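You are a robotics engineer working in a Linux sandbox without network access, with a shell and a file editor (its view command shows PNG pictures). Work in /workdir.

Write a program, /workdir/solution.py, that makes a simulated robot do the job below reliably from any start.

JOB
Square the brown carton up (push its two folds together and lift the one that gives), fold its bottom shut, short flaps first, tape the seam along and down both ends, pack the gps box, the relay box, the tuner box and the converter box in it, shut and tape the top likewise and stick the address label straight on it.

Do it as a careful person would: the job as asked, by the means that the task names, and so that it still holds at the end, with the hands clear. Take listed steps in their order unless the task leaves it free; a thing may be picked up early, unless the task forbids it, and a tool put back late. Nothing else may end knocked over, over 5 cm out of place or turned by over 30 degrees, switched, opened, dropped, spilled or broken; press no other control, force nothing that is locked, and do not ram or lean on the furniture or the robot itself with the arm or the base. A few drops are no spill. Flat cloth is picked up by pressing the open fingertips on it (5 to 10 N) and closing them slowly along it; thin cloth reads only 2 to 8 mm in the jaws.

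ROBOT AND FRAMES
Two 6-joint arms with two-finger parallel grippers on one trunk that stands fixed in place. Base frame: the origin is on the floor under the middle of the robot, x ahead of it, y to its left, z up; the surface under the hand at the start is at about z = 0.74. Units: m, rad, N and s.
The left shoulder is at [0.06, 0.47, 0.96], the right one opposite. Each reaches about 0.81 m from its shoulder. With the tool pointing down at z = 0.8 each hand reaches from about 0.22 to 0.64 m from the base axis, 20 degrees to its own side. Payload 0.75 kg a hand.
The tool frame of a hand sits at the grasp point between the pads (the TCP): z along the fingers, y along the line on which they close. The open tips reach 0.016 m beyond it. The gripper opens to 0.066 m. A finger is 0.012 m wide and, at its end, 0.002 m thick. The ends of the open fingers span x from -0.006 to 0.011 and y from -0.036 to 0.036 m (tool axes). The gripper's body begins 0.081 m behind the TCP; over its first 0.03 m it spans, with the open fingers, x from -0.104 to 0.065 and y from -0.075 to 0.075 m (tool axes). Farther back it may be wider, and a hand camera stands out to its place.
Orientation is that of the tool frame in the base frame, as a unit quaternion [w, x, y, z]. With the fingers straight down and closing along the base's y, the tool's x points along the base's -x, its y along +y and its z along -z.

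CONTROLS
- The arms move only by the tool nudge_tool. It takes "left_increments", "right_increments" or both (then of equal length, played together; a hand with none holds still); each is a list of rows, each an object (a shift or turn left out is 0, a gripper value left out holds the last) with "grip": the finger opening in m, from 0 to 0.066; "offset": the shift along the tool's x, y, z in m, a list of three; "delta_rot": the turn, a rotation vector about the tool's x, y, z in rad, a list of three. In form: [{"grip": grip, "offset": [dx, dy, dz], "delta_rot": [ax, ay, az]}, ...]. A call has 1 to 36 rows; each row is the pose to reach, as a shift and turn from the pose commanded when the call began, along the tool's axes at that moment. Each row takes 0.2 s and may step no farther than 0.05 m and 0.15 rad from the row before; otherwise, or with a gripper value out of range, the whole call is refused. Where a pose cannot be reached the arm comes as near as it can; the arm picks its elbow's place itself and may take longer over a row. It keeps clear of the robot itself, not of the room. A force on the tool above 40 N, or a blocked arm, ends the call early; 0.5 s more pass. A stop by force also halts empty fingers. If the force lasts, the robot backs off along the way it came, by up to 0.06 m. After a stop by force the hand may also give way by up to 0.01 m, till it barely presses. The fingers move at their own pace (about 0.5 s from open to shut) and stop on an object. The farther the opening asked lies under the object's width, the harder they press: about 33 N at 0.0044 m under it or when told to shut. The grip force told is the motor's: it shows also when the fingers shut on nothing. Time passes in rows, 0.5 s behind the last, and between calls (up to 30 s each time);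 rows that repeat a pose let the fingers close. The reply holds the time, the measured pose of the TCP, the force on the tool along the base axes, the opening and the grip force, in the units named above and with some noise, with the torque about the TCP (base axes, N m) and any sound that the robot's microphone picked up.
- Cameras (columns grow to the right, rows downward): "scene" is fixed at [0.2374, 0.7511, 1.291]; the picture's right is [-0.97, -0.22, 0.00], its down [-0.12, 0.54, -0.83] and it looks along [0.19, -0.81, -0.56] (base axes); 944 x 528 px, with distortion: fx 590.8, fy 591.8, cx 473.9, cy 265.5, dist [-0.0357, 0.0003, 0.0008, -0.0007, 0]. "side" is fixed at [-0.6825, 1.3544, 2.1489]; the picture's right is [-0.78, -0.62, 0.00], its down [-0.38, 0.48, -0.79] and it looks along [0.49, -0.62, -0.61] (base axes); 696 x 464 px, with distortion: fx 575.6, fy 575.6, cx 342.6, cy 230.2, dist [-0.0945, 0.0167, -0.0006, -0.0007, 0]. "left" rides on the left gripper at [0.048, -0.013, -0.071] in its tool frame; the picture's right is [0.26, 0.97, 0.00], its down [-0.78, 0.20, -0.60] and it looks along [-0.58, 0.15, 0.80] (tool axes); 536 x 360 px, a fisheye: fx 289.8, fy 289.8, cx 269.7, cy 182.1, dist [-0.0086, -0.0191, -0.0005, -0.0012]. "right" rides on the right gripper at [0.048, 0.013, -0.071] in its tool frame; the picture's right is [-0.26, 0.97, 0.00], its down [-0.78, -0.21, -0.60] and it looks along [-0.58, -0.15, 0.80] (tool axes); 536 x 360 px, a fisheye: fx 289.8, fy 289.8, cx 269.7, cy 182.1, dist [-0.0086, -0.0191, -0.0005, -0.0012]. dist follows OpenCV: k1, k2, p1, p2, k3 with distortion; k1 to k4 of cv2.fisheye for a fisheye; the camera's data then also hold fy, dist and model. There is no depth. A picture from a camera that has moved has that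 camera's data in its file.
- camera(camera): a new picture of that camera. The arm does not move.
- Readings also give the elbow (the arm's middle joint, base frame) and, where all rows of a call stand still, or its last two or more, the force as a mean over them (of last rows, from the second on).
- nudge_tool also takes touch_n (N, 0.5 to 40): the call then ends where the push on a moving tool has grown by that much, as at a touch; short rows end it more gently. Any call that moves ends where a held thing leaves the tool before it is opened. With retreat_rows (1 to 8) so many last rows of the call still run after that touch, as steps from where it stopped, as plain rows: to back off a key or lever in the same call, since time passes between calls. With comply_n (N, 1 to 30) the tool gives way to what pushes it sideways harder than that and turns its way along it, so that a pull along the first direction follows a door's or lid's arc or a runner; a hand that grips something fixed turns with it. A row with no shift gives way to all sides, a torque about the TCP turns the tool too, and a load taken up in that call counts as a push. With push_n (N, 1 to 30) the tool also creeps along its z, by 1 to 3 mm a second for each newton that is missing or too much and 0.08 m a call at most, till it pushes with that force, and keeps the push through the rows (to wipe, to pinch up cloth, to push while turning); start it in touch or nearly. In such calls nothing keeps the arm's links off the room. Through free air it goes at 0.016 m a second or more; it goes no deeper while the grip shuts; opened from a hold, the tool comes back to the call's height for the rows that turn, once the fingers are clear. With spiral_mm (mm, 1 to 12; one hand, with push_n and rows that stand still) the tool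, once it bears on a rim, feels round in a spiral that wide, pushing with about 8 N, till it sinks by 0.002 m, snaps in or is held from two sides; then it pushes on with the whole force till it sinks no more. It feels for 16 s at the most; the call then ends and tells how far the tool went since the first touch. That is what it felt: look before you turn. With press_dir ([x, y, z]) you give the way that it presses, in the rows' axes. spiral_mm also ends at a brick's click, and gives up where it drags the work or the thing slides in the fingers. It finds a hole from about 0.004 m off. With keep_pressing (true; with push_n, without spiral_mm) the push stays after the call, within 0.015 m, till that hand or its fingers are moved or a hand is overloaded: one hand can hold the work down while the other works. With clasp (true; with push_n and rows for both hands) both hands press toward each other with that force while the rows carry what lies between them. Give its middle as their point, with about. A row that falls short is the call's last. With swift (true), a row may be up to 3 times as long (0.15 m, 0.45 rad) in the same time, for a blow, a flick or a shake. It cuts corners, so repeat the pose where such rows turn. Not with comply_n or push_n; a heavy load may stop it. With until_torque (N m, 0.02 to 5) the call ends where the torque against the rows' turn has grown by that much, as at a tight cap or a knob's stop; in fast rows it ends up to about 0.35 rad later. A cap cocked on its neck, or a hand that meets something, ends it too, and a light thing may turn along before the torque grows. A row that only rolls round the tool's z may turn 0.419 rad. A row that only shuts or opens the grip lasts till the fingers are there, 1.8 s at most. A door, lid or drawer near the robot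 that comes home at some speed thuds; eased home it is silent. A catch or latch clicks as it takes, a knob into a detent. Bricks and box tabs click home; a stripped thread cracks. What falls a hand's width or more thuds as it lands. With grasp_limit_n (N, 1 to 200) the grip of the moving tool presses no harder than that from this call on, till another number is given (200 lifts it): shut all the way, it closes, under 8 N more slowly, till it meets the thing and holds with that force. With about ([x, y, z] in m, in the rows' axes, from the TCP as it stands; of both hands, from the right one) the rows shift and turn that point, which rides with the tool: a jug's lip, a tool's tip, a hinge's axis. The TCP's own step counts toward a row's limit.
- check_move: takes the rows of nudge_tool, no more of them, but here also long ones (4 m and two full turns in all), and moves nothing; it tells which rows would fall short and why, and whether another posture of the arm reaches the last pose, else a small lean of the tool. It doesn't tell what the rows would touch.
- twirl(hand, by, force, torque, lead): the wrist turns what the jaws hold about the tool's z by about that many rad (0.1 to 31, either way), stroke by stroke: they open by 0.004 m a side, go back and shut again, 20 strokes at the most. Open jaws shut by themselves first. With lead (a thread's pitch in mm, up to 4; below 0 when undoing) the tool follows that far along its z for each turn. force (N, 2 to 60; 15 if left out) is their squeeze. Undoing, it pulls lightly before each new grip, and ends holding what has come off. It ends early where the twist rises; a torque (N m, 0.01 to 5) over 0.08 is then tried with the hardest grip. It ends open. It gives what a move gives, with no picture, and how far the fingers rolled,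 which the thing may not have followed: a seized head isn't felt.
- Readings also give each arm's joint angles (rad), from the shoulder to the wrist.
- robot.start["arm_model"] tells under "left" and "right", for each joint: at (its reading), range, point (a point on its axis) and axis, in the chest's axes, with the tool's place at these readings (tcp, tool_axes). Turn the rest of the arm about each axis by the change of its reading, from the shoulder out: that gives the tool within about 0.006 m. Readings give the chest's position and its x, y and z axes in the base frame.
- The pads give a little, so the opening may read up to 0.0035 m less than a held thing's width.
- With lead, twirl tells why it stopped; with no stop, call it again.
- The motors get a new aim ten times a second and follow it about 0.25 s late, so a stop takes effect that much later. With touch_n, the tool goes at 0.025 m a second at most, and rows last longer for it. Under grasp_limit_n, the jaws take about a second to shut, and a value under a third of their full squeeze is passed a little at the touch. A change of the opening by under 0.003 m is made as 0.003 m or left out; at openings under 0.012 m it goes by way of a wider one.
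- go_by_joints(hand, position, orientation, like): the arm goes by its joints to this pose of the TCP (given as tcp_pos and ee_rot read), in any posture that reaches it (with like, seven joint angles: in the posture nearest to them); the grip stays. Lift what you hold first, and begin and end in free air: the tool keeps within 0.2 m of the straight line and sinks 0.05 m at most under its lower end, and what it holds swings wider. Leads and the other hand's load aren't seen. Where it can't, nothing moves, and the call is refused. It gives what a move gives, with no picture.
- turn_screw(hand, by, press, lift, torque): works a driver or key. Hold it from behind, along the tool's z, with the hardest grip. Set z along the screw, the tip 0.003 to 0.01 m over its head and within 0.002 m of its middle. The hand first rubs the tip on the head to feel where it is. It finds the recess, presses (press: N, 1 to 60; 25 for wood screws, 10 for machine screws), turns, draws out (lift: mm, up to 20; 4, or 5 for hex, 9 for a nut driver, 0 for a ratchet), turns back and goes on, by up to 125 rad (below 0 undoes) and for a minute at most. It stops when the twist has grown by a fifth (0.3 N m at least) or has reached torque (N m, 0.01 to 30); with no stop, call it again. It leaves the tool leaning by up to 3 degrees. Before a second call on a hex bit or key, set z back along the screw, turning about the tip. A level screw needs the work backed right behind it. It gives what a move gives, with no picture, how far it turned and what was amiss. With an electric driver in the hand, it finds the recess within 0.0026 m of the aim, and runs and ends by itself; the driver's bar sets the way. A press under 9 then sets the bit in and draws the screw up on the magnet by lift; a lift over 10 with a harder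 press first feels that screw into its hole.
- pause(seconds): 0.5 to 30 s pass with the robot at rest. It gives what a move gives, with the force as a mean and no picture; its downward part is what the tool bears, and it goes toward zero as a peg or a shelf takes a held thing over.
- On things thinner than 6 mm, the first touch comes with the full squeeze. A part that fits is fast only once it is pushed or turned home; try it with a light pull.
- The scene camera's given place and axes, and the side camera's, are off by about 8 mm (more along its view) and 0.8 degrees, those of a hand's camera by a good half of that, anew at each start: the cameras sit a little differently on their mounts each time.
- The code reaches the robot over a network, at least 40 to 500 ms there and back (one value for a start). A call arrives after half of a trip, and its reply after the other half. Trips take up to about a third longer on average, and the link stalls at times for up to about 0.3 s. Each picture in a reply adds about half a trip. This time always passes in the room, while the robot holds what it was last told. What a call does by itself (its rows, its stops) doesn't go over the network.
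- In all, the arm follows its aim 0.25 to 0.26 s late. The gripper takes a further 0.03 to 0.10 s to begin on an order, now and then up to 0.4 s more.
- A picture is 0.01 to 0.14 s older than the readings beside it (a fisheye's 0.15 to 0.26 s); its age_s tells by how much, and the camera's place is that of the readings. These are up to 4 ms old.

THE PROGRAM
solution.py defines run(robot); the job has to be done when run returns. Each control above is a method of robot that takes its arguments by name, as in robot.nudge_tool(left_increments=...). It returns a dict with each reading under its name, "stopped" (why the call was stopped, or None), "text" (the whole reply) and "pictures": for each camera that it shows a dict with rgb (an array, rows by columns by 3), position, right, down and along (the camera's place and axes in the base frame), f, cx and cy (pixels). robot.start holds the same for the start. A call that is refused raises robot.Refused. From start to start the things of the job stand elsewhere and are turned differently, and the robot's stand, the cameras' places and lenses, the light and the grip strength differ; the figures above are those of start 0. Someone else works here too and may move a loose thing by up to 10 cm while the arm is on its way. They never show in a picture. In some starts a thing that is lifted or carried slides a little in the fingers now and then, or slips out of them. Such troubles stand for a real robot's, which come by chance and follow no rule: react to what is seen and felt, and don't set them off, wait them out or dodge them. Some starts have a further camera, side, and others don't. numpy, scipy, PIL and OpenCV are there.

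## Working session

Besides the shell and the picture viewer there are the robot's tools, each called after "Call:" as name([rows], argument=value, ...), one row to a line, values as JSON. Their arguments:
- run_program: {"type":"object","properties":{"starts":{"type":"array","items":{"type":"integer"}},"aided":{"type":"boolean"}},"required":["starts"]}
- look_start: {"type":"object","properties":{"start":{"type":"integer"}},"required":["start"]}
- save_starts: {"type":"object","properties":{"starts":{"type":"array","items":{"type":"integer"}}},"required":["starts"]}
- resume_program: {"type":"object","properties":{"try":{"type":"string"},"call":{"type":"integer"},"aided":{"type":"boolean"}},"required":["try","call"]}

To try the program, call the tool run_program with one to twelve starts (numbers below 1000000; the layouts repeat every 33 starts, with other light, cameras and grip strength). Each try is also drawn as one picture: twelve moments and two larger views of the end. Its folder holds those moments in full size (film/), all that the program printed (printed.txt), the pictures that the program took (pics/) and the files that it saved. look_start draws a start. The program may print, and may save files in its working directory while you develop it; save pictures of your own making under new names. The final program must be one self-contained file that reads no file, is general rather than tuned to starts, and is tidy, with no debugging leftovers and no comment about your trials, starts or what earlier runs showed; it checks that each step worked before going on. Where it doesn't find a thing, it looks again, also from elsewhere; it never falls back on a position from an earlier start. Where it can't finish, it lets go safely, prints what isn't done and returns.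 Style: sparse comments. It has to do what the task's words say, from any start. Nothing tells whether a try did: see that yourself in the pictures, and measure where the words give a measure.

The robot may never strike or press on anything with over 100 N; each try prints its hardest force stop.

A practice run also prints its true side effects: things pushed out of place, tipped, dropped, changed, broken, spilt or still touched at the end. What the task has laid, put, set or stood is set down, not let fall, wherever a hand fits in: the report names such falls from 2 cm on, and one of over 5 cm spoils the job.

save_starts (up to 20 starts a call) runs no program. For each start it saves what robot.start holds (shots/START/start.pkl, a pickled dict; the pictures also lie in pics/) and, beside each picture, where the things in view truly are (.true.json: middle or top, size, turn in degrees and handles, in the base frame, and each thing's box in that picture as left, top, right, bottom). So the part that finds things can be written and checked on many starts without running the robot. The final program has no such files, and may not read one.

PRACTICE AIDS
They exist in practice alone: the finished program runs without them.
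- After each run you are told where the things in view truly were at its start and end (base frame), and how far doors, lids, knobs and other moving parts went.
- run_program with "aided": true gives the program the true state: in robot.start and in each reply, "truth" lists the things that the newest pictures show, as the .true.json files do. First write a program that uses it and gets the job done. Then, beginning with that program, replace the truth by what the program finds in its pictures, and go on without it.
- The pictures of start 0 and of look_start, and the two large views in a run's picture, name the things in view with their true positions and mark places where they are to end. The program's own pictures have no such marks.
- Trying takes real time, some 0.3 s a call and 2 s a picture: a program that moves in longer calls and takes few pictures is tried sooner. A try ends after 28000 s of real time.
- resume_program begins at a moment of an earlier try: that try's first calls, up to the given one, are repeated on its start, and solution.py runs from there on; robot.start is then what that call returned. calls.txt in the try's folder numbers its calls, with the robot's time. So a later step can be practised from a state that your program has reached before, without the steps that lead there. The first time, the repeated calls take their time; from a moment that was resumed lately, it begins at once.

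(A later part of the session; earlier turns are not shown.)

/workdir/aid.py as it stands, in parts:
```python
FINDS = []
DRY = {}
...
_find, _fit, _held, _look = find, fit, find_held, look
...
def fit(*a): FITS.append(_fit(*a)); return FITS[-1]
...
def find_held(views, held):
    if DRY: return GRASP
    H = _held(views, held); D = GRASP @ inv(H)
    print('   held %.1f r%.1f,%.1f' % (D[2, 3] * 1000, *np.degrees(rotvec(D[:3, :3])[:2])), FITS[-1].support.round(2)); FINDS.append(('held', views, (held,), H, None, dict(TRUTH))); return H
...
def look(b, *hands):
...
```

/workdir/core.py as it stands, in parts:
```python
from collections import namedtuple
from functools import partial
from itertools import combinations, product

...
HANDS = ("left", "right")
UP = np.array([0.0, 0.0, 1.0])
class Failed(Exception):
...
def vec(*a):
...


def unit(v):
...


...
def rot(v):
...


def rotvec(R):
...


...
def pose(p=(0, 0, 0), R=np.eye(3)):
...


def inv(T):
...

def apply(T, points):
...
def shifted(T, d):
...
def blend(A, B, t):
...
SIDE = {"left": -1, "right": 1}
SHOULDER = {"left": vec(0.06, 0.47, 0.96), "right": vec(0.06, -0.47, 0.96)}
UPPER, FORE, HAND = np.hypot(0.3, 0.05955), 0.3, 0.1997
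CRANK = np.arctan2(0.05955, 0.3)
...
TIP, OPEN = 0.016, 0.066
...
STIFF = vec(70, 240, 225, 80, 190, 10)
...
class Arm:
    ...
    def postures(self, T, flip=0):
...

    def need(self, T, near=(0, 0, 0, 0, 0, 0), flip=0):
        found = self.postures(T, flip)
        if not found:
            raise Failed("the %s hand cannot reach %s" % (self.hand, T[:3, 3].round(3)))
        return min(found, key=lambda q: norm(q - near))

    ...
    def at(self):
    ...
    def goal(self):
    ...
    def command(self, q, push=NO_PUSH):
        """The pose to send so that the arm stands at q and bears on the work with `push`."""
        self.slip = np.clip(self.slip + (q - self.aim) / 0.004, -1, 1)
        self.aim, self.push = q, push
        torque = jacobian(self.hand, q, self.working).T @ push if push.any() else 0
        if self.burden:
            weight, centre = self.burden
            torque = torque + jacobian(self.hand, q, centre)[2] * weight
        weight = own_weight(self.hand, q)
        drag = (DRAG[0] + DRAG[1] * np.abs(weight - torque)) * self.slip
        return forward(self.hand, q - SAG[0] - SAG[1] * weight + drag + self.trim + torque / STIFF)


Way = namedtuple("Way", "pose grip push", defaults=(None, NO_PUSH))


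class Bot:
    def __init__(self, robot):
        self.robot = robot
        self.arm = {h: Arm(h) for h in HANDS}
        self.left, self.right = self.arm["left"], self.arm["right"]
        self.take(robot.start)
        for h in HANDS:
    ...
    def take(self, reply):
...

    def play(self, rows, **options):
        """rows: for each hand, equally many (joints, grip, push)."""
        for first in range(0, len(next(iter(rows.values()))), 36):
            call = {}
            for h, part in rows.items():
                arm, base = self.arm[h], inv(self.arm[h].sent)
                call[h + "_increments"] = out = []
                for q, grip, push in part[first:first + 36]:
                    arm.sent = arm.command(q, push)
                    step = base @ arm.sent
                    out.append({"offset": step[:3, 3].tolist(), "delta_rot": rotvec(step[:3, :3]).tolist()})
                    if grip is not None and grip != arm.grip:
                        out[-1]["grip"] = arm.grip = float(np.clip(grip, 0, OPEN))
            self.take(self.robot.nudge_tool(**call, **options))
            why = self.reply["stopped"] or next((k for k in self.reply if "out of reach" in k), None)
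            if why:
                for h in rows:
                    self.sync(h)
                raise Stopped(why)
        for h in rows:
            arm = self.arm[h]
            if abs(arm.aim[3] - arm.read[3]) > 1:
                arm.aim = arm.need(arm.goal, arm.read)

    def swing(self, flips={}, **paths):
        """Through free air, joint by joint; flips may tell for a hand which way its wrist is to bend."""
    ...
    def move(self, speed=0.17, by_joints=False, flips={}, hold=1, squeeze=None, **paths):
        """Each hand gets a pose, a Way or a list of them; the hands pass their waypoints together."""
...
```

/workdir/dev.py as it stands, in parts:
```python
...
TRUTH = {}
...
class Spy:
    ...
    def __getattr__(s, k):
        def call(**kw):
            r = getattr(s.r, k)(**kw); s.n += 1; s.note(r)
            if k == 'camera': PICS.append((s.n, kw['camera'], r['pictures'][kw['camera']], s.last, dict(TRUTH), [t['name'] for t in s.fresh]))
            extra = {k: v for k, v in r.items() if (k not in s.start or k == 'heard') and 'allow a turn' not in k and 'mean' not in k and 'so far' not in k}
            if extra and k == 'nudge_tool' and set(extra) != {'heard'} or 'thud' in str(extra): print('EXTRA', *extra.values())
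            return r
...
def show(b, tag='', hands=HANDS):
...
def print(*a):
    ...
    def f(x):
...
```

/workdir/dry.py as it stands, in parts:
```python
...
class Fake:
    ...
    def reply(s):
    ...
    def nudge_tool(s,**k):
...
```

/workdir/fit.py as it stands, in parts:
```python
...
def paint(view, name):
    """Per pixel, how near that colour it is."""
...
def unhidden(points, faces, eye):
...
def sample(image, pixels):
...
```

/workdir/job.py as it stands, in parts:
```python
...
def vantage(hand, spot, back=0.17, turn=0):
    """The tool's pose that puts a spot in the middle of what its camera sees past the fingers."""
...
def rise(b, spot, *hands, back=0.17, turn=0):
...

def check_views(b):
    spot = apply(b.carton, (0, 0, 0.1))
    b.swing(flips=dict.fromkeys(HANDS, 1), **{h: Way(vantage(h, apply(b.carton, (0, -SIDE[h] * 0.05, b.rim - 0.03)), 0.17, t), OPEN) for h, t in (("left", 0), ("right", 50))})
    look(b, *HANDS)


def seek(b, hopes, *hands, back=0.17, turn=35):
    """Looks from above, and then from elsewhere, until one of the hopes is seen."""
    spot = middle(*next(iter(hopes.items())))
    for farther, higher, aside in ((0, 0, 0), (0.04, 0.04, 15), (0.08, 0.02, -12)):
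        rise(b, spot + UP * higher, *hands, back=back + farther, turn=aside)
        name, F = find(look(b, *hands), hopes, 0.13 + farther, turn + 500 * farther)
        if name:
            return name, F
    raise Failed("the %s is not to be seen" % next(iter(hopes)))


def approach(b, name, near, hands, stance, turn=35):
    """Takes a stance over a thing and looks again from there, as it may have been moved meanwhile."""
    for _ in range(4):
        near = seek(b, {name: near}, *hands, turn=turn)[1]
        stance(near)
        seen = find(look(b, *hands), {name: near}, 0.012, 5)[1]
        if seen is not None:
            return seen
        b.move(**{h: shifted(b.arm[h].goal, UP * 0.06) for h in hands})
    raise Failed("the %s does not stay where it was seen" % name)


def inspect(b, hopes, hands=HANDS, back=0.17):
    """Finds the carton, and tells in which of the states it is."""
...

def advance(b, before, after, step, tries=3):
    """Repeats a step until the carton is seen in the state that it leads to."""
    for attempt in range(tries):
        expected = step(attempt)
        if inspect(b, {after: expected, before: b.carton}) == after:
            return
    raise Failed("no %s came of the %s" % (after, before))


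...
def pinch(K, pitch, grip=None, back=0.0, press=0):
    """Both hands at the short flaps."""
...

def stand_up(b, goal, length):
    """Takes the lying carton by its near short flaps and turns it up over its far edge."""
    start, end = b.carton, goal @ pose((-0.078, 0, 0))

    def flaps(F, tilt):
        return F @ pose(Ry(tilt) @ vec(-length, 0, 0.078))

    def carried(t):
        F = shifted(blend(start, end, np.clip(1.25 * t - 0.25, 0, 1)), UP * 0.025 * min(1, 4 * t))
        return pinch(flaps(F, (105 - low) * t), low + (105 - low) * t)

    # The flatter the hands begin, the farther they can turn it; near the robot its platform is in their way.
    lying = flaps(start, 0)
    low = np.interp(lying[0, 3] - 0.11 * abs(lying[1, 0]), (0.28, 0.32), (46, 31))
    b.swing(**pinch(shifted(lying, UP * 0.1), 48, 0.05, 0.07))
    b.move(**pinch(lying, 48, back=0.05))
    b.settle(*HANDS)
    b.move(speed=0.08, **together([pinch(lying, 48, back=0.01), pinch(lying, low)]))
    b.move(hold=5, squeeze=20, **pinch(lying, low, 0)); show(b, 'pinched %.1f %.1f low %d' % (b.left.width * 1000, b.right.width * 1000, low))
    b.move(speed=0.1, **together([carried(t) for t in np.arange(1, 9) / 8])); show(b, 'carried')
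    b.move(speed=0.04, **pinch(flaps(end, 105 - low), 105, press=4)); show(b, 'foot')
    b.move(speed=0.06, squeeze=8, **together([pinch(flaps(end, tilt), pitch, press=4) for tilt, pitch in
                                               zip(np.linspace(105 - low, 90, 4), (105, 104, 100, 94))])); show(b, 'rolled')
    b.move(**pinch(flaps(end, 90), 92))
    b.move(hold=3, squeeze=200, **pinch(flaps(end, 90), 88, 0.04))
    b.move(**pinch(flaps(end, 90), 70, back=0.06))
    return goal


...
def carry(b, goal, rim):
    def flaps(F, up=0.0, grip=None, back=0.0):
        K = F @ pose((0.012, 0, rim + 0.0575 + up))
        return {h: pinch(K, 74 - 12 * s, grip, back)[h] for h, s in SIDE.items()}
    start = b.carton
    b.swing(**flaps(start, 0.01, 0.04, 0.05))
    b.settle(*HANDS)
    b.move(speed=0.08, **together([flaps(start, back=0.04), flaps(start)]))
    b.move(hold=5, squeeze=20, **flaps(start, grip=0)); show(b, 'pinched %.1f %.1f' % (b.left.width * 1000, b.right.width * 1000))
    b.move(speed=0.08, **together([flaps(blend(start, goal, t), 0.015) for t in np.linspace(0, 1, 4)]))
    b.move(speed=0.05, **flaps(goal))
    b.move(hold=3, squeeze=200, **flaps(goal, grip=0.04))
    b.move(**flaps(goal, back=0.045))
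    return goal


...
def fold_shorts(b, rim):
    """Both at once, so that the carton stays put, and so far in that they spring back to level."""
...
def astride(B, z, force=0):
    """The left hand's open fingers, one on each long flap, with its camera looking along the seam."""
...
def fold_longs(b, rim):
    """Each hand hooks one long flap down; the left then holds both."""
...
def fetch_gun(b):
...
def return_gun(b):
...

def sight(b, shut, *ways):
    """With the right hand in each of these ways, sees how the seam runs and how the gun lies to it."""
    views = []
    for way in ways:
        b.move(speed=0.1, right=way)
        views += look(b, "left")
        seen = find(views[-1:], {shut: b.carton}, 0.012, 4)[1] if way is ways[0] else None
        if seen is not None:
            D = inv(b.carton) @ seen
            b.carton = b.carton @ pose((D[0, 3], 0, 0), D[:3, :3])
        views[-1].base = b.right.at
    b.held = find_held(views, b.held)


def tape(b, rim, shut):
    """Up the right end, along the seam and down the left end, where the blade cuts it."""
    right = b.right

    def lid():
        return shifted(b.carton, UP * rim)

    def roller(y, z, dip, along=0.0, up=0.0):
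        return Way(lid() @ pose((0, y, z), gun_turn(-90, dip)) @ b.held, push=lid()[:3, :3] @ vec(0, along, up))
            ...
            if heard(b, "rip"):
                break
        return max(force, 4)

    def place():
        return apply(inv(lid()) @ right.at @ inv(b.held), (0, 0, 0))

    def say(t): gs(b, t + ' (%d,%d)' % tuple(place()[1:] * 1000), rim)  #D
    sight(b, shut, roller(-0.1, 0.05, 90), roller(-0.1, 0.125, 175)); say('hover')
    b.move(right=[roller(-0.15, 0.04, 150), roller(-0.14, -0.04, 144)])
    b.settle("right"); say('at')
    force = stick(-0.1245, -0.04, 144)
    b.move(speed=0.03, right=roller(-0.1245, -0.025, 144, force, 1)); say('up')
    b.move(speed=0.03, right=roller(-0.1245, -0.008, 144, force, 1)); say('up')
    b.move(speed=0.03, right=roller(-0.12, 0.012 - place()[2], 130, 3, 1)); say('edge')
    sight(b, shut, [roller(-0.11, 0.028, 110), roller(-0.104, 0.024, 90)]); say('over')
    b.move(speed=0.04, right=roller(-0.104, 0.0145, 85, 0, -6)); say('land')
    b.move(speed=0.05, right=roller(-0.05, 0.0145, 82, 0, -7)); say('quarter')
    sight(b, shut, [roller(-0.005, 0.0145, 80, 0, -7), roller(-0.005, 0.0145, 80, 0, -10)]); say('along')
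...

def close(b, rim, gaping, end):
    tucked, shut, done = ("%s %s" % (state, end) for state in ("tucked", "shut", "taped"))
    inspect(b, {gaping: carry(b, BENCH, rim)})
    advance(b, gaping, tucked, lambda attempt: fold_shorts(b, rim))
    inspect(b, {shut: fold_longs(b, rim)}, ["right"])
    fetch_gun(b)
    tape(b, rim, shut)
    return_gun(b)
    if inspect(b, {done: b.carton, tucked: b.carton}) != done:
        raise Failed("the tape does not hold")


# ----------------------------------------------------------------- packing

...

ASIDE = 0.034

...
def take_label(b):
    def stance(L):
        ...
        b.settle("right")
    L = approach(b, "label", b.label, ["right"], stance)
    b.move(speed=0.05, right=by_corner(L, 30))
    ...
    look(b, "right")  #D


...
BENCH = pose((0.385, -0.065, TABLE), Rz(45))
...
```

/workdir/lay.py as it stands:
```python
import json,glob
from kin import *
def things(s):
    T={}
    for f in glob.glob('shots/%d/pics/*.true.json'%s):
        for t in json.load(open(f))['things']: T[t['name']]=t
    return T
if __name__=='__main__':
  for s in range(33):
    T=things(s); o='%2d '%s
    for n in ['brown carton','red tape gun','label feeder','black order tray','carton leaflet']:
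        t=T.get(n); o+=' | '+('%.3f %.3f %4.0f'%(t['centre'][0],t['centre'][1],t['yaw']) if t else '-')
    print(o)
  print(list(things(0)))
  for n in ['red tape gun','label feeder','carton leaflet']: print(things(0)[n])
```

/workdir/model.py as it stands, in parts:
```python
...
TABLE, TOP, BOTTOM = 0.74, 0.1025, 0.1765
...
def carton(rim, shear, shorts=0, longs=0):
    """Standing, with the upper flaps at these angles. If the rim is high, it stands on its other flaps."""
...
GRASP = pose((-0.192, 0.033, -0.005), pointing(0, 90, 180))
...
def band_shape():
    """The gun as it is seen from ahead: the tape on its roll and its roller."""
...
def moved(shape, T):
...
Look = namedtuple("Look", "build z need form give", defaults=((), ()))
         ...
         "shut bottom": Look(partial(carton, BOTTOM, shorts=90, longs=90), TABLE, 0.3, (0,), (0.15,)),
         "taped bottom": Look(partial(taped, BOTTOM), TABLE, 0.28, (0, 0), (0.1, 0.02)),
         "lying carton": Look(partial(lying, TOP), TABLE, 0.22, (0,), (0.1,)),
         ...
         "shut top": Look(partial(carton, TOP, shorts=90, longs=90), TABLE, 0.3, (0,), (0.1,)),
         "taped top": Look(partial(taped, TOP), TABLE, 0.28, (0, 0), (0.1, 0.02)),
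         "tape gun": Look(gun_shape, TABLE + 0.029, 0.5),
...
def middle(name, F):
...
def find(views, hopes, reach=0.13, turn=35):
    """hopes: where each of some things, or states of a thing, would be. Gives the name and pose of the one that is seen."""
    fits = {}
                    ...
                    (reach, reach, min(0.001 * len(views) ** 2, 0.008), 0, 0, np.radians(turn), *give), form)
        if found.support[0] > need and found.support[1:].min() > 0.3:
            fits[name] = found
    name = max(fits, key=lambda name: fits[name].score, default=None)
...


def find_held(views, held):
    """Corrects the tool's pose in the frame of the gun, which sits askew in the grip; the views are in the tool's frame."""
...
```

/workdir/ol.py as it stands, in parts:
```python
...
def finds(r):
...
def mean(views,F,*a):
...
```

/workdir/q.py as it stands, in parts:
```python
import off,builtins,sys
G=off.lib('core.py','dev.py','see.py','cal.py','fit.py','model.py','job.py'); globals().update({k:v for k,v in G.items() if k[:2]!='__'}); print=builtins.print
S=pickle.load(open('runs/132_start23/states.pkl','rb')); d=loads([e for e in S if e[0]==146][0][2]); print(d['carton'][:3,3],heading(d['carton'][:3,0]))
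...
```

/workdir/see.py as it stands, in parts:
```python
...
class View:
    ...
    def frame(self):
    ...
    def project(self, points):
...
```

```bash
cd /workdir && for s in 23 6 9; do echo == $s; grep -E "find" runs/132_start$s/log.txt | sed -E 's/ +find //; s/ carton//; s/: ok//; s/\([0-9]+ /(/g; s/ err//' | cut -c1-70 | tr '\n' ';' | cut -c1-2300; echo; done
```

```text
== 23
flat (.34 .99) 3,-7,1 -1.0;tape gun (.73 .98 .81) 1,-7,0 -0.7;label (.98 .96) 0,-3,3 -0.4;tray (.92 .93) -2,12,1 -0.5;gps box (.73 .85) -4,12,-2 -0.8;relay box (.75 .91) 12,3,1 -0.5;tuner box (.58 .59) 11,1,1 -0.5;converter box (.73 .91) 10,1,1 -0.6;flat (.33 .89) 4,-7,2 -0.8;flat (.32 .97) 6,-6,-1 -0.8;flat (.47 .92) 8,-5,2 -0.3;tube (.41 .97) (.10 .96) 6,-8,2 -1.0;upturned (.39 .91) (.17 .92) 2,-7,-2 -1.4;upturned (.44 .93) 0,-7,-2 -1.1;tucked bottom (.49 .91) (.37 .84) -1,-7,0 -0.9;shut bottom (.64 .84) 0,-6,-1 -0.3;tape gun (.85 .96 .74) 0,-10,1 -0.7;tape gun (.87 .63 .76) 2,-8,0 -0.6;taped bottom (.47 .89 .33) (.32 .74) -1,-6,1 -0.4;taped bottom (.42 .92 .30) 2,-6,1 -1.0;lying (.46 .96) (.18 .86 .00) 2,-8,1 -0.8;open (.38 .93) (.18 .94) 8,-6,-3 -0.6;gps box (.84 .96) -1,10,1 -0.5;gps box (1.12 .96) -2,13,3 -0.7;open (.37 .92) 8,-6,-2 -0.6;relay box (.78 .96) 10,2,2 -0.5;relay box (1.11 .96) 10,2,2 -0.6;open (.36 .91) 8,-6,-3 -0.6;tuner box (.66 .91) 11,1,1 -0.6;tuner box (.90 .94) 14,2,1 -1.2;open (.35 .91) 7,-5,-2 -0.4;converter box (.76 .96) 8,1,1 -0.9;converter box (1.09 .95) 9,1,2 -0.2;open (.35 .94) 7,-5,-1 -0.3;open (.42 .93) -1,-7,-1 -1.5;tucked top (.51 .96) (.39 .88) 0,-8,-1 -0.2;shut top (.70 .78) -1,-10,-1 -0.3;tape gun (.83 .96 .77) 0,-8,1 -0.4;tape gun (.86 .65 .77) 3,-7,1 -0.4;taped top (.54 .68 .81) (.27 .82) -1,-10,-1 -0.6;label (1.04 .94) 0,-4,2 -0.5;label (.68 .93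) -4,3,1 -3.7;taped top (.49 .77 .75) 23,-7,1 -0.5 FAR;

== 6
flat (.37 .99) -2,1,-1 0.3;tape gun (.72 .97 .62) 2,6,-2 0.6;label (.93 .97) 4,5,2 0.4;tray (.88 .85) 2,1,-5 -0.3;gps box (.77 .92) 1,2,-5 -0.5;relay box (.65 .98) 4,0,-4 -0.6;tuner box (.58 .65) 3,0,-3 -0.3;converter box (.68 .77) 2,-1,-4 -0.3;flat (.42 .91) -1,2,2 0.3;flat (.32 .97) -1,1,1 0.1;flat (.49 .92) -1,2,3 0.2;tube (.37 .97) (.10 .97) 2,1,4 -0.1;upturned (.33 .96) (.14 .96) 1,2,0 0.6;upturned (.41 .96) 3,-1,1 -0.2;tucked bottom (.44 .94) (.31 .87) 2,-2,0 -0.1;shut bottom (.58 .85) 5,-3,0 1.7;tape gun (.83 .96 .68) 2,5,0 0.5;tape gun (.86 .60 .50) 2,3,1 0.5;taped bottom (.43 .90 .33) (.24 .84) 2,-1,0 0.9;

== 9
flat (.35 .99) -6,0,-6 -0.1;tape gun (.77 .99 .97) -6,-3,-7 -0.3;label (.98 .92) -5,-1,-3 -0.6;tray (.88 .84) -4,1,-7 -0.6;gps box (.80 .93) -5,1,-6 -0.7;relay box (.67 .92) 1,6,-6 -0.9;tuner box (.57 .83) -1,6,-4 -0.8;converter box (.71 .94) 2,5,-7 -0.9;flat (.35 .91) -5,0,2 -0.2;flat (.33 .97) -7,-1,0 0.0;flat (.42 .91) -6,0,3 0.4;flat (.33 .96) -7,0,0 -0.7;flat (.39 .92) -6,-1,4 -0.5;tube (.35 .95) (.14 .95) -4,-2,3 -0.1;upturned (.34 .94) (.12 .95) -3,0,1 -0.8;upturned (.40 .93) -3,3,1 -0.7;tucked bottom (.46 .91) (.35 .88) -3,2,1 -0.0;shut bottom (.57 .90) -1,3,3 0.4;tape gun (.85 .96 .93) -7,-4,0 -0.4;tape gun (.87 .81 .82) -6,-6,1 -0.3;taped bottom (.45 .73 .83) (.30 .86) -3,2,2 -0.7;taped bottom (.37 .78 .83) -2,0,-1 -0.5;lying (.44 .94) (.22 .72 .00) -5,0,1 -0.7;open (.38 .94) (.20 .86) -5,-1,-1 0.3;gps box (.79 .93) -6,1,0 -0.5;gps box (1.09 .91) -7,1,1 -0.9;open (.37 .95) -4,-1,-2 0.1;relay box (.75 .92) 2,7,1 -0.8;relay box (1.13 .89) 4,4,1 -0.9;open (.36 .95) -4,-1,-1 -0.2;tuner box (.63 .89) 3,5,1 -0.8;tuner box: NONE (.97 .08) 4,4,3 -0.7 TRULY tuner box;tuner box (.63 .89) 2,6,1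 -0.9;tuner box: NONE (.92 .10) 1,5,1 -0.9 TRULY tuner box;tuner box (.62 .88) 2,5,1 -0.7;tuner box: NONE (.92 .05) 1,4,1 -1.1 TRULY tuner box;tuner box (.64 .89) 3,6,1 -0.7;tuner box: NONE (.96 .05) 3,4,3 -1.0 TRULY tuner box;
```

```bash
cd /workdir && cp job.py job_137.py && cp core.py core_137.py && python3 - <<'E'
import re
s=open('core.py').read()
s=s.replace('''    def need(self, T, near=(0, 0, 0, 0, 0, 0), flip=0):
        found = self.postures(T, flip)
''','''    def leaned(self, T):
        """Where the wrist would be too far out, the tool leans a little about its working point."""
        point = apply(T, self.working)
        out, lever = point - self.shift - SHOULDER[self.hand], T[:3, :3] @ (self.working + vec(0, 0, HAND))
        most = (out @ out + lever @ lever - REACH ** 2) / (2 * norm(out) * norm(lever))
        excess = np.arccos(np.clip(unit(out) @ unit(lever), -1, 1)) - np.arccos(np.clip(most, -1, 1))
        return pose(point, rot(unit(np.cross(lever, out)) * min(excess, 0.3))) @ shifted(T, -point) if excess > 0 else T

    def need(self, T, near=(0, 0, 0, 0, 0, 0), flip=0):
        found = self.postures(self.leaned(T), flip)
''')
s=s.replace("UPPER, FORE, HAND = np.hypot(0.3, 0.05955), 0.3, 0.1997","UPPER, FORE, HAND, REACH = np.hypot(0.3, 0.05955), 0.3, 0.1997, 0.6")
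old=s[s.index('    def play(self'):s.index('            why = self.reply["stopped"]')]
new='''    def play(self, rows, **options):
        """rows: for each hand, equally many (joints, grip, push)."""
        arms = [self.arm[h] for h in rows]
        steps, last = [], [arm.sent for arm in arms]
        for row in zip(*rows.values()):
            poses = [arm.command(q, push) for arm, (q, _, push) in zip(arms, row)]
            parts = 1 + int((np.array(list(map(gap, last, poses))) / (0.049, 0.148)).max())
            steps += [[(blend(A, B, (k + 1) / parts), grip) for A, B, (_, grip, _) in zip(last, poses, row)] for k in range(parts)]
            last = poses
        for first in range(0, len(steps), 36):
            call = {arm.hand + "_increments": arm.increments(part) for arm, part in zip(arms, zip(*steps[first:first + 36]))}
            self.take(self.robot.nudge_tool(**call, **options))
'''
s=s.replace(old,new)
s=s.replace('''torque / STIFF)

''','''torque / STIFF)

    def increments(self, steps):
        rows, base = [], inv(self.sent)
        for self.sent, grip in steps:
            step = base @ self.sent
            rows.append({"offset": step[:3, 3].tolist(), "delta_rot": rotvec(step[:3, :3]).tolist()})
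            if grip is not None and grip != self.grip:
                rows[-1]["grip"] = self.grip = float(np.clip(grip, 0, OPEN))
        return rows

''',1)
open('core.py','w').write(s)

s=open('dev.py').read()
s=s.replace("            extra = {","            if r.get('stopped'): print('STOP', s.n, k, r['stopped'], [f.name for f in traceback.extract_stack()][-6:-1])\n            extra = {")
open('dev.py','w').write(s)

s=open('model.py').read()
s=s.replace('''        if found.support[0] > need and found.support[1:].min() > 0.3:
''','''        if found.support[0] > need + 0.3 * (found.support[1:].min() < 0.3):
''')
old=s[s.index('def find_held'):]
new='''def find_held(view, held):
    """Corrects the tool's pose in the frame of the gun, which sits askew in the grip; the view is in the tool's frame."""
    facing = pose(R=np.roll(np.eye(3), -1, 0))
    found = fit([view], lambda: moved(band_shape(), inv(facing)), inv(held) @ facing, (0.03, 0.012, 0.012, 0, 0.2, 0.15))
    if found.support.min() < 0.35:
        return held
    D = held @ found.pose @ inv(facing)
    return inv(pose(D[:3, 3] * UP, D[:3, :3])) @ held


def tape_cover(views, F, rim):
    """How clearly the tape shows at places along the seam and down both ends."""
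    places = [(y, 0.002) for y in np.linspace(-0.1, 0.1, 9)] + list(product((-0.1135, 0.1135), (-0.012, -0.028)))
    spots = vec(*((x, y, rim + z) for y, z in places for x in np.linspace(-0.024, 0.024, 9)))
    faces, cover = np.array(carton(rim, 0, 90, 90).faces), 0
    for view in views:
        shown = sample(paint(view, "orange"), view.project(apply(F, spots))[None])[0]
        cover = np.maximum(cover, (shown * unhidden(spots, faces, (inv(F) @ view.frame)[:3, 3])).reshape(len(places), -1).mean(1))
    return cover
'''
s=s.replace(old,new)
s=s.replace('''         "taped bottom": Look''','''         "ajar bottom": Look(partial(carton, BOTTOM), TABLE, 0.25, (0, 94, 45), (0.15, 5, 25)),
         "taped bottom": Look''').replace('''         "taped top": Look''','''         "ajar top": Look(partial(carton, TOP), TABLE, 0.25, (0, 94, 45), (0.1, 5, 25)),
         "taped top": Look''')
open('model.py','w').write(s)

s=open('aid.py').read()
s=s.replace("def find_held(views, held):","def find_held(view, held):").replace("H = _held(views, held)","views = [view]; H = _held(view, held)")
s+='''_cover = tape_cover
def tape_cover(views, F, rim):
    if DRY: return np.ones(13)
    c = _cover(views, F, rim); print('   cover', ''.join('%d' % min(9, x * 10) for x in c)); FINDS.append(('cover', views, (F, rim), c, None, dict(TRUTH))); return c
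'''
open('aid.py','w').write(s)
E
grep -n "taped\b" -n job.py | head
```

```text
240:        inspect(b, {"taped bottom": swivel(b, 12)})
458:    tucked, shut, done = ("%s %s" % (state, end) for state in ("tucked", "shut", "taped"))
543:    inspect(b, {"taped top": b.carton}, ["left"], 0.2)
617:    advance(b, "taped bottom", "lying carton", lambda attempt: lay_down(b))
635:    inspect(b, {"taped top": b.carton})
```

```bash
cd /workdir && grep -hE "pinched|gripped|box w |low w" runs/132_start{23,6,9}/log.txt | cut -d'[' -f1 | tr '\n' ';'; echo; python3 - <<'E'
s=open('job.py').read()
def rep(a,b,n=1):
    global s
    assert s.count(a)>=1,a
    s=s.replace(a,b) if n==0 else s.replace(a,b,n)
# looking
old=s[s.index('def check_views'):s.index('def seek(')]
rep(old,'')
rep('''def approach(b, name, near, hands, stance, turn=35):''','''def approach(b, name, near, hands, stance, turn=35, refine=True):''')
rep('''        if seen is not None:
            return seen
        b.move(**{h: shifted(b.arm[h].goal, UP * 0.06)''','''        if seen is not None:
            return seen if refine else near
        b.move(**{h: shifted(b.arm[h].goal, UP * 0.06)''')
rep('''def advance(b, before, after, step, tries=3):
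    """Repeats a step until the carton is seen in the state that it leads to."""
    for attempt in range(tries):
        expected = step(attempt)
''','''def let_go(b):
    """Frees what the fingers pinch, and draws both hands back and up."""
    b.move(hold=3, squeeze=200, **{h: Way(arm.at, min(arm.width + 0.02, OPEN)) for h, arm in b.arm.items()})
    for h, arm in b.arm.items():
        with suppress(Failed):
            if arm.at[2, 3] < 1.02:
                b.move(speed=0.06, **{h: shifted(arm.goal @ pose((0, 0, -0.04)), UP * 0.03)})
                b.move(speed=0.1, **{h: shifted(arm.goal, UP * (1.02 - arm.goal[2, 3]))})


def advance(b, before, after, step, tries=3):
    """Repeats a step until the carton is seen in the state that it leads to."""
    for attempt in range(tries):
        try:
            expected = step(attempt)
        except Failed as trouble:
            print("trying again:", trouble)
            let_go(b)
            expected = b.carton
''')
# pinch checks
rep('''def stand_up(b''','''def nip(b, ways):
    b.move(hold=5, squeeze=20, **ways); show(b, 'pinched %.1f %.1f' % (b.left.width * 1000, b.right.width * 1000))
    if not all(0.001 < arm.width < 0.008 for arm in b.arm.values()) and not DRY:
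        raise Failed("the fingers missed a flap")


def stand_up(b''')
rep('''    b.move(hold=5, squeeze=20, **pinch(lying, low, 0)); show(b, 'pinched %.1f %.1f low %d' % (b.left.width * 1000, b.right.width * 1000, low))''','''    nip(b, pinch(lying, low, 0))''')
rep('''    b.move(hold=5, squeeze=20, **flaps(start, grip=0)); show(b, 'pinched %.1f %.1f' % (b.left.width * 1000, b.right.width * 1000))''','''    nip(b, flaps(start, grip=0))''')
# sight
old=s[s.index('def sight('):s.index('def tape(')]
rep(old,'''def sight(b, shut, way):
    """Sees, with the right hand come this way, how the seam runs and how the gun lies to it."""
    b.move(speed=0.1, right=way)
    view, = look(b, "left")
    seen = find([view], {shut: b.carton}, 0.012, 4)[1]
    if seen is not None:
        D = inv(b.carton) @ seen
        b.carton = b.carton @ pose((D[0, 3], 0, 0), D[:3, :3])
    view.base = b.right.at
    b.held = find_held(view, b.held)


''')
rep('''    sight(b, shut, roller(-0.1, 0.05, 90), roller(-0.1, 0.125, 175)); say('hover')
    b.move(right=[roller(-0.15, 0.04, 150), roller(-0.14, -0.04, 144)])
''','''    b.move(right=roller(-0.14, 0.06, 90))
    sight(b, shut, roller(-0.14, 0.05, 150)); say('hover')
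    b.move(right=[roller(-0.14, 0.04, 148), roller(-0.14, -0.04, 144)])
''')
old=s[s.index('def close('):s.index('# ----------------------------------------------------------------- packing')]
rep(old,'''def tape_holds(b, rim):
    """Looks along the seam and at both ends."""
    b.swing(flips=dict.fromkeys(HANDS, 1), **{h: vantage(h, apply(b.carton, (0, -SIDE[h] * 0.05, rim - 0.03)), 0.17, turn)
                                             for h, turn in zip(HANDS, (0, 50))})
    return tape_cover(look(b, *HANDS), b.carton, rim).min() > COVER


COVER = -1


def close(b, rim, gaping, end):
    tucked, ajar, shut, taped = ("%s %s" % (state, end) for state in ("tucked", "ajar", "shut", "taped"))
    inspect(b, {gaping: carry(b, BENCH, rim)})
    advance(b, gaping, tucked, lambda attempt: fold_shorts(b, rim))
    state = tucked
    for _ in range(3):
        if state == taped:
            B = shifted(b.carton, UP * rim)
            b.swing(flips={"left": 1}, left=astride(B, 0.06))
            b.move(speed=0.06, left=[astride(B, 0.003), astride(B, 0.003, 24)])
        else:
            fold_longs(b, rim)
        inspect(b, {shut: b.carton}, ["right"])
        fetch_gun(b)
        tape(b, rim, shut)
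        return_gun(b)
        state = inspect(b, {taped: b.carton, ajar: b.carton})
        if state == taped and tape_holds(b, rim):
            return
    raise Failed("the tape does not hold")


''')
rep('''    L = approach(b, "label", b.label, ["right"], stance)''','''    L = approach(b, "label", b.label, ["right"], stance, refine=False)''')
rep('''    inspect(b, {"taped top": b.carton}, ["left"], 0.2)
''','''    rise(b, middle("taped top", b.carton), "left", back=0.2)
    if not find(look(b, "left"), {"taped top": b.carton}, 0.006, 2)[0]:
        inspect(b, {"taped top": b.carton}, ["left"], 0.2)
''')
rep("ASIDE = 0.034","ASIDE = 0.03")
open('job.py','w').write(s)
s=open('core.py').read()
s=s.replace("from collections import namedtuple\n","from collections import namedtuple\nfrom contextlib import suppress\n")
open('core.py','w').write(s)
E
./go && LOW=-0.01 python3 dry.py 2 3 4 5 7 8
```

```text
pinched 2.7 2.7 low 36 ;pinched 2.4 2.4 ;gripped 22.5 25.6 ;pinched 2.7 2.7 low 31 ;gps box w 51.3 ;low w 51.3 ;relay box w 51.3 ;low w 51.3 ;tuner box w 34.8 ;low w 34.8 ;converter box w 45.3 ;low w 45.3 ;pinched 2.4 2.7 ;gripped 21.9 24.8 ;pinched 2.5 2.5 low 31 ;pinched 2.5 2.8 ;gripped 22.3 29.2 ;pinched 2.6 2.6 low 31 ;pinched 2.6 2.6 ;gripped 22.9 33.2 ;pinched 2.6 2.6 low 31 ;gps box w 51.0 ;low w 51.0 ;relay box w 51.0 ;low w 51.0 ;
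2 t817 l M14.1@43 q5 3.05@271 r M13.7@807 q5 2.99@367 ymin -0.57@316 gun 12.6 12.7
3 t818 l M12.9@503 q5 3.05@270 r M13.7@803 q5 2.99@365 ymin -0.57@721 gun 12.6 12.7
4 t821 l M12.9@505 q5 3.05@270 r M13.7@811 q5 2.99@365 ymin -0.57@725 gun 12.6 12.7
5 t816 l M12.9@504 q5 3.05@269 r M13.7@801 q5 2.99@364 ymin -0.53@319 gun 12.6 12.7
7 t810 l M12.9@500 q5 3.05@269 r M13.7@795 q5 2.99@363 ymin -0.51@19 gun 12.6 12.7
8 t818 l M12.9@423 q5 3.05@270 r M13.7@803 q5 2.99@365 ymin -0.51@19 gun 12.6 12.7
```

```bash
cd /workdir && cat > t9.py <<'E'
from ol import *
F=[f for f in finds('137_start23') if f[0]=='held'][0]
H=find_held(F[1][1],GRASP); D=GRASP@inv(H); print((D[:3,3]*1000).round(1),np.degrees(rotvec(D[:3,:3])).round(1))
for r in ('136_start23','132_start9','132_start23'):
  for f in finds(r):
    if f[0]=='find' and (f[3][0] or '').startswith('taped') and len(f[1])==2:
        e=f[3][0].split()[1]; print(r,e,tape_cover(f[1],f[3][1],BOTTOM if e=='bottom' else TOP).round(1)); t=time.time(); print(find(f[1],{'ajar '+e:f[3][1]})[0],time.time()-t)
E
python3 t9.py
```

```text
[  0.   -0.  -11.7] [-0.5  1.5  0. ]
136_start23 bottom [0.6 0.6 0.6 0.7 0.7 0.7 0.6 0.6 0.6 0.  0.1 0.8 0.7]
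ajar bottom 1.2546062469482422
132_start9 bottom [0.1 0.9 0.9 0.9 0.9 0.9 0.9 0.9 0.9 0.  0.  0.9 0.9]
ajar bottom 1.3181495666503906
132_start9 bottom [0.2 0.9 0.9 0.9 0.9 0.9 0.9 0.9 0.9 0.  0.1 1.  1. ]
None 1.6029331684112549
132_start23 bottom [0.  0.  0.  0.  0.3 0.7 0.7 0.7 0.6 0.  0.  0.8 0.7]
ajar bottom 1.448240041732788
132_start23 bottom [0.  0.  0.  0.  0.4 0.7 0.7 0.6 0.5 0.  0.  0.8 0.8]
ajar bottom 1.5604164600372314
132_start23 top [0.7 0.7 0.7 0.7 0.7 0.7 0.7 0.7 0.7 0.4 0.  0.8 0.8]
ajar top 0.996467113494873
```

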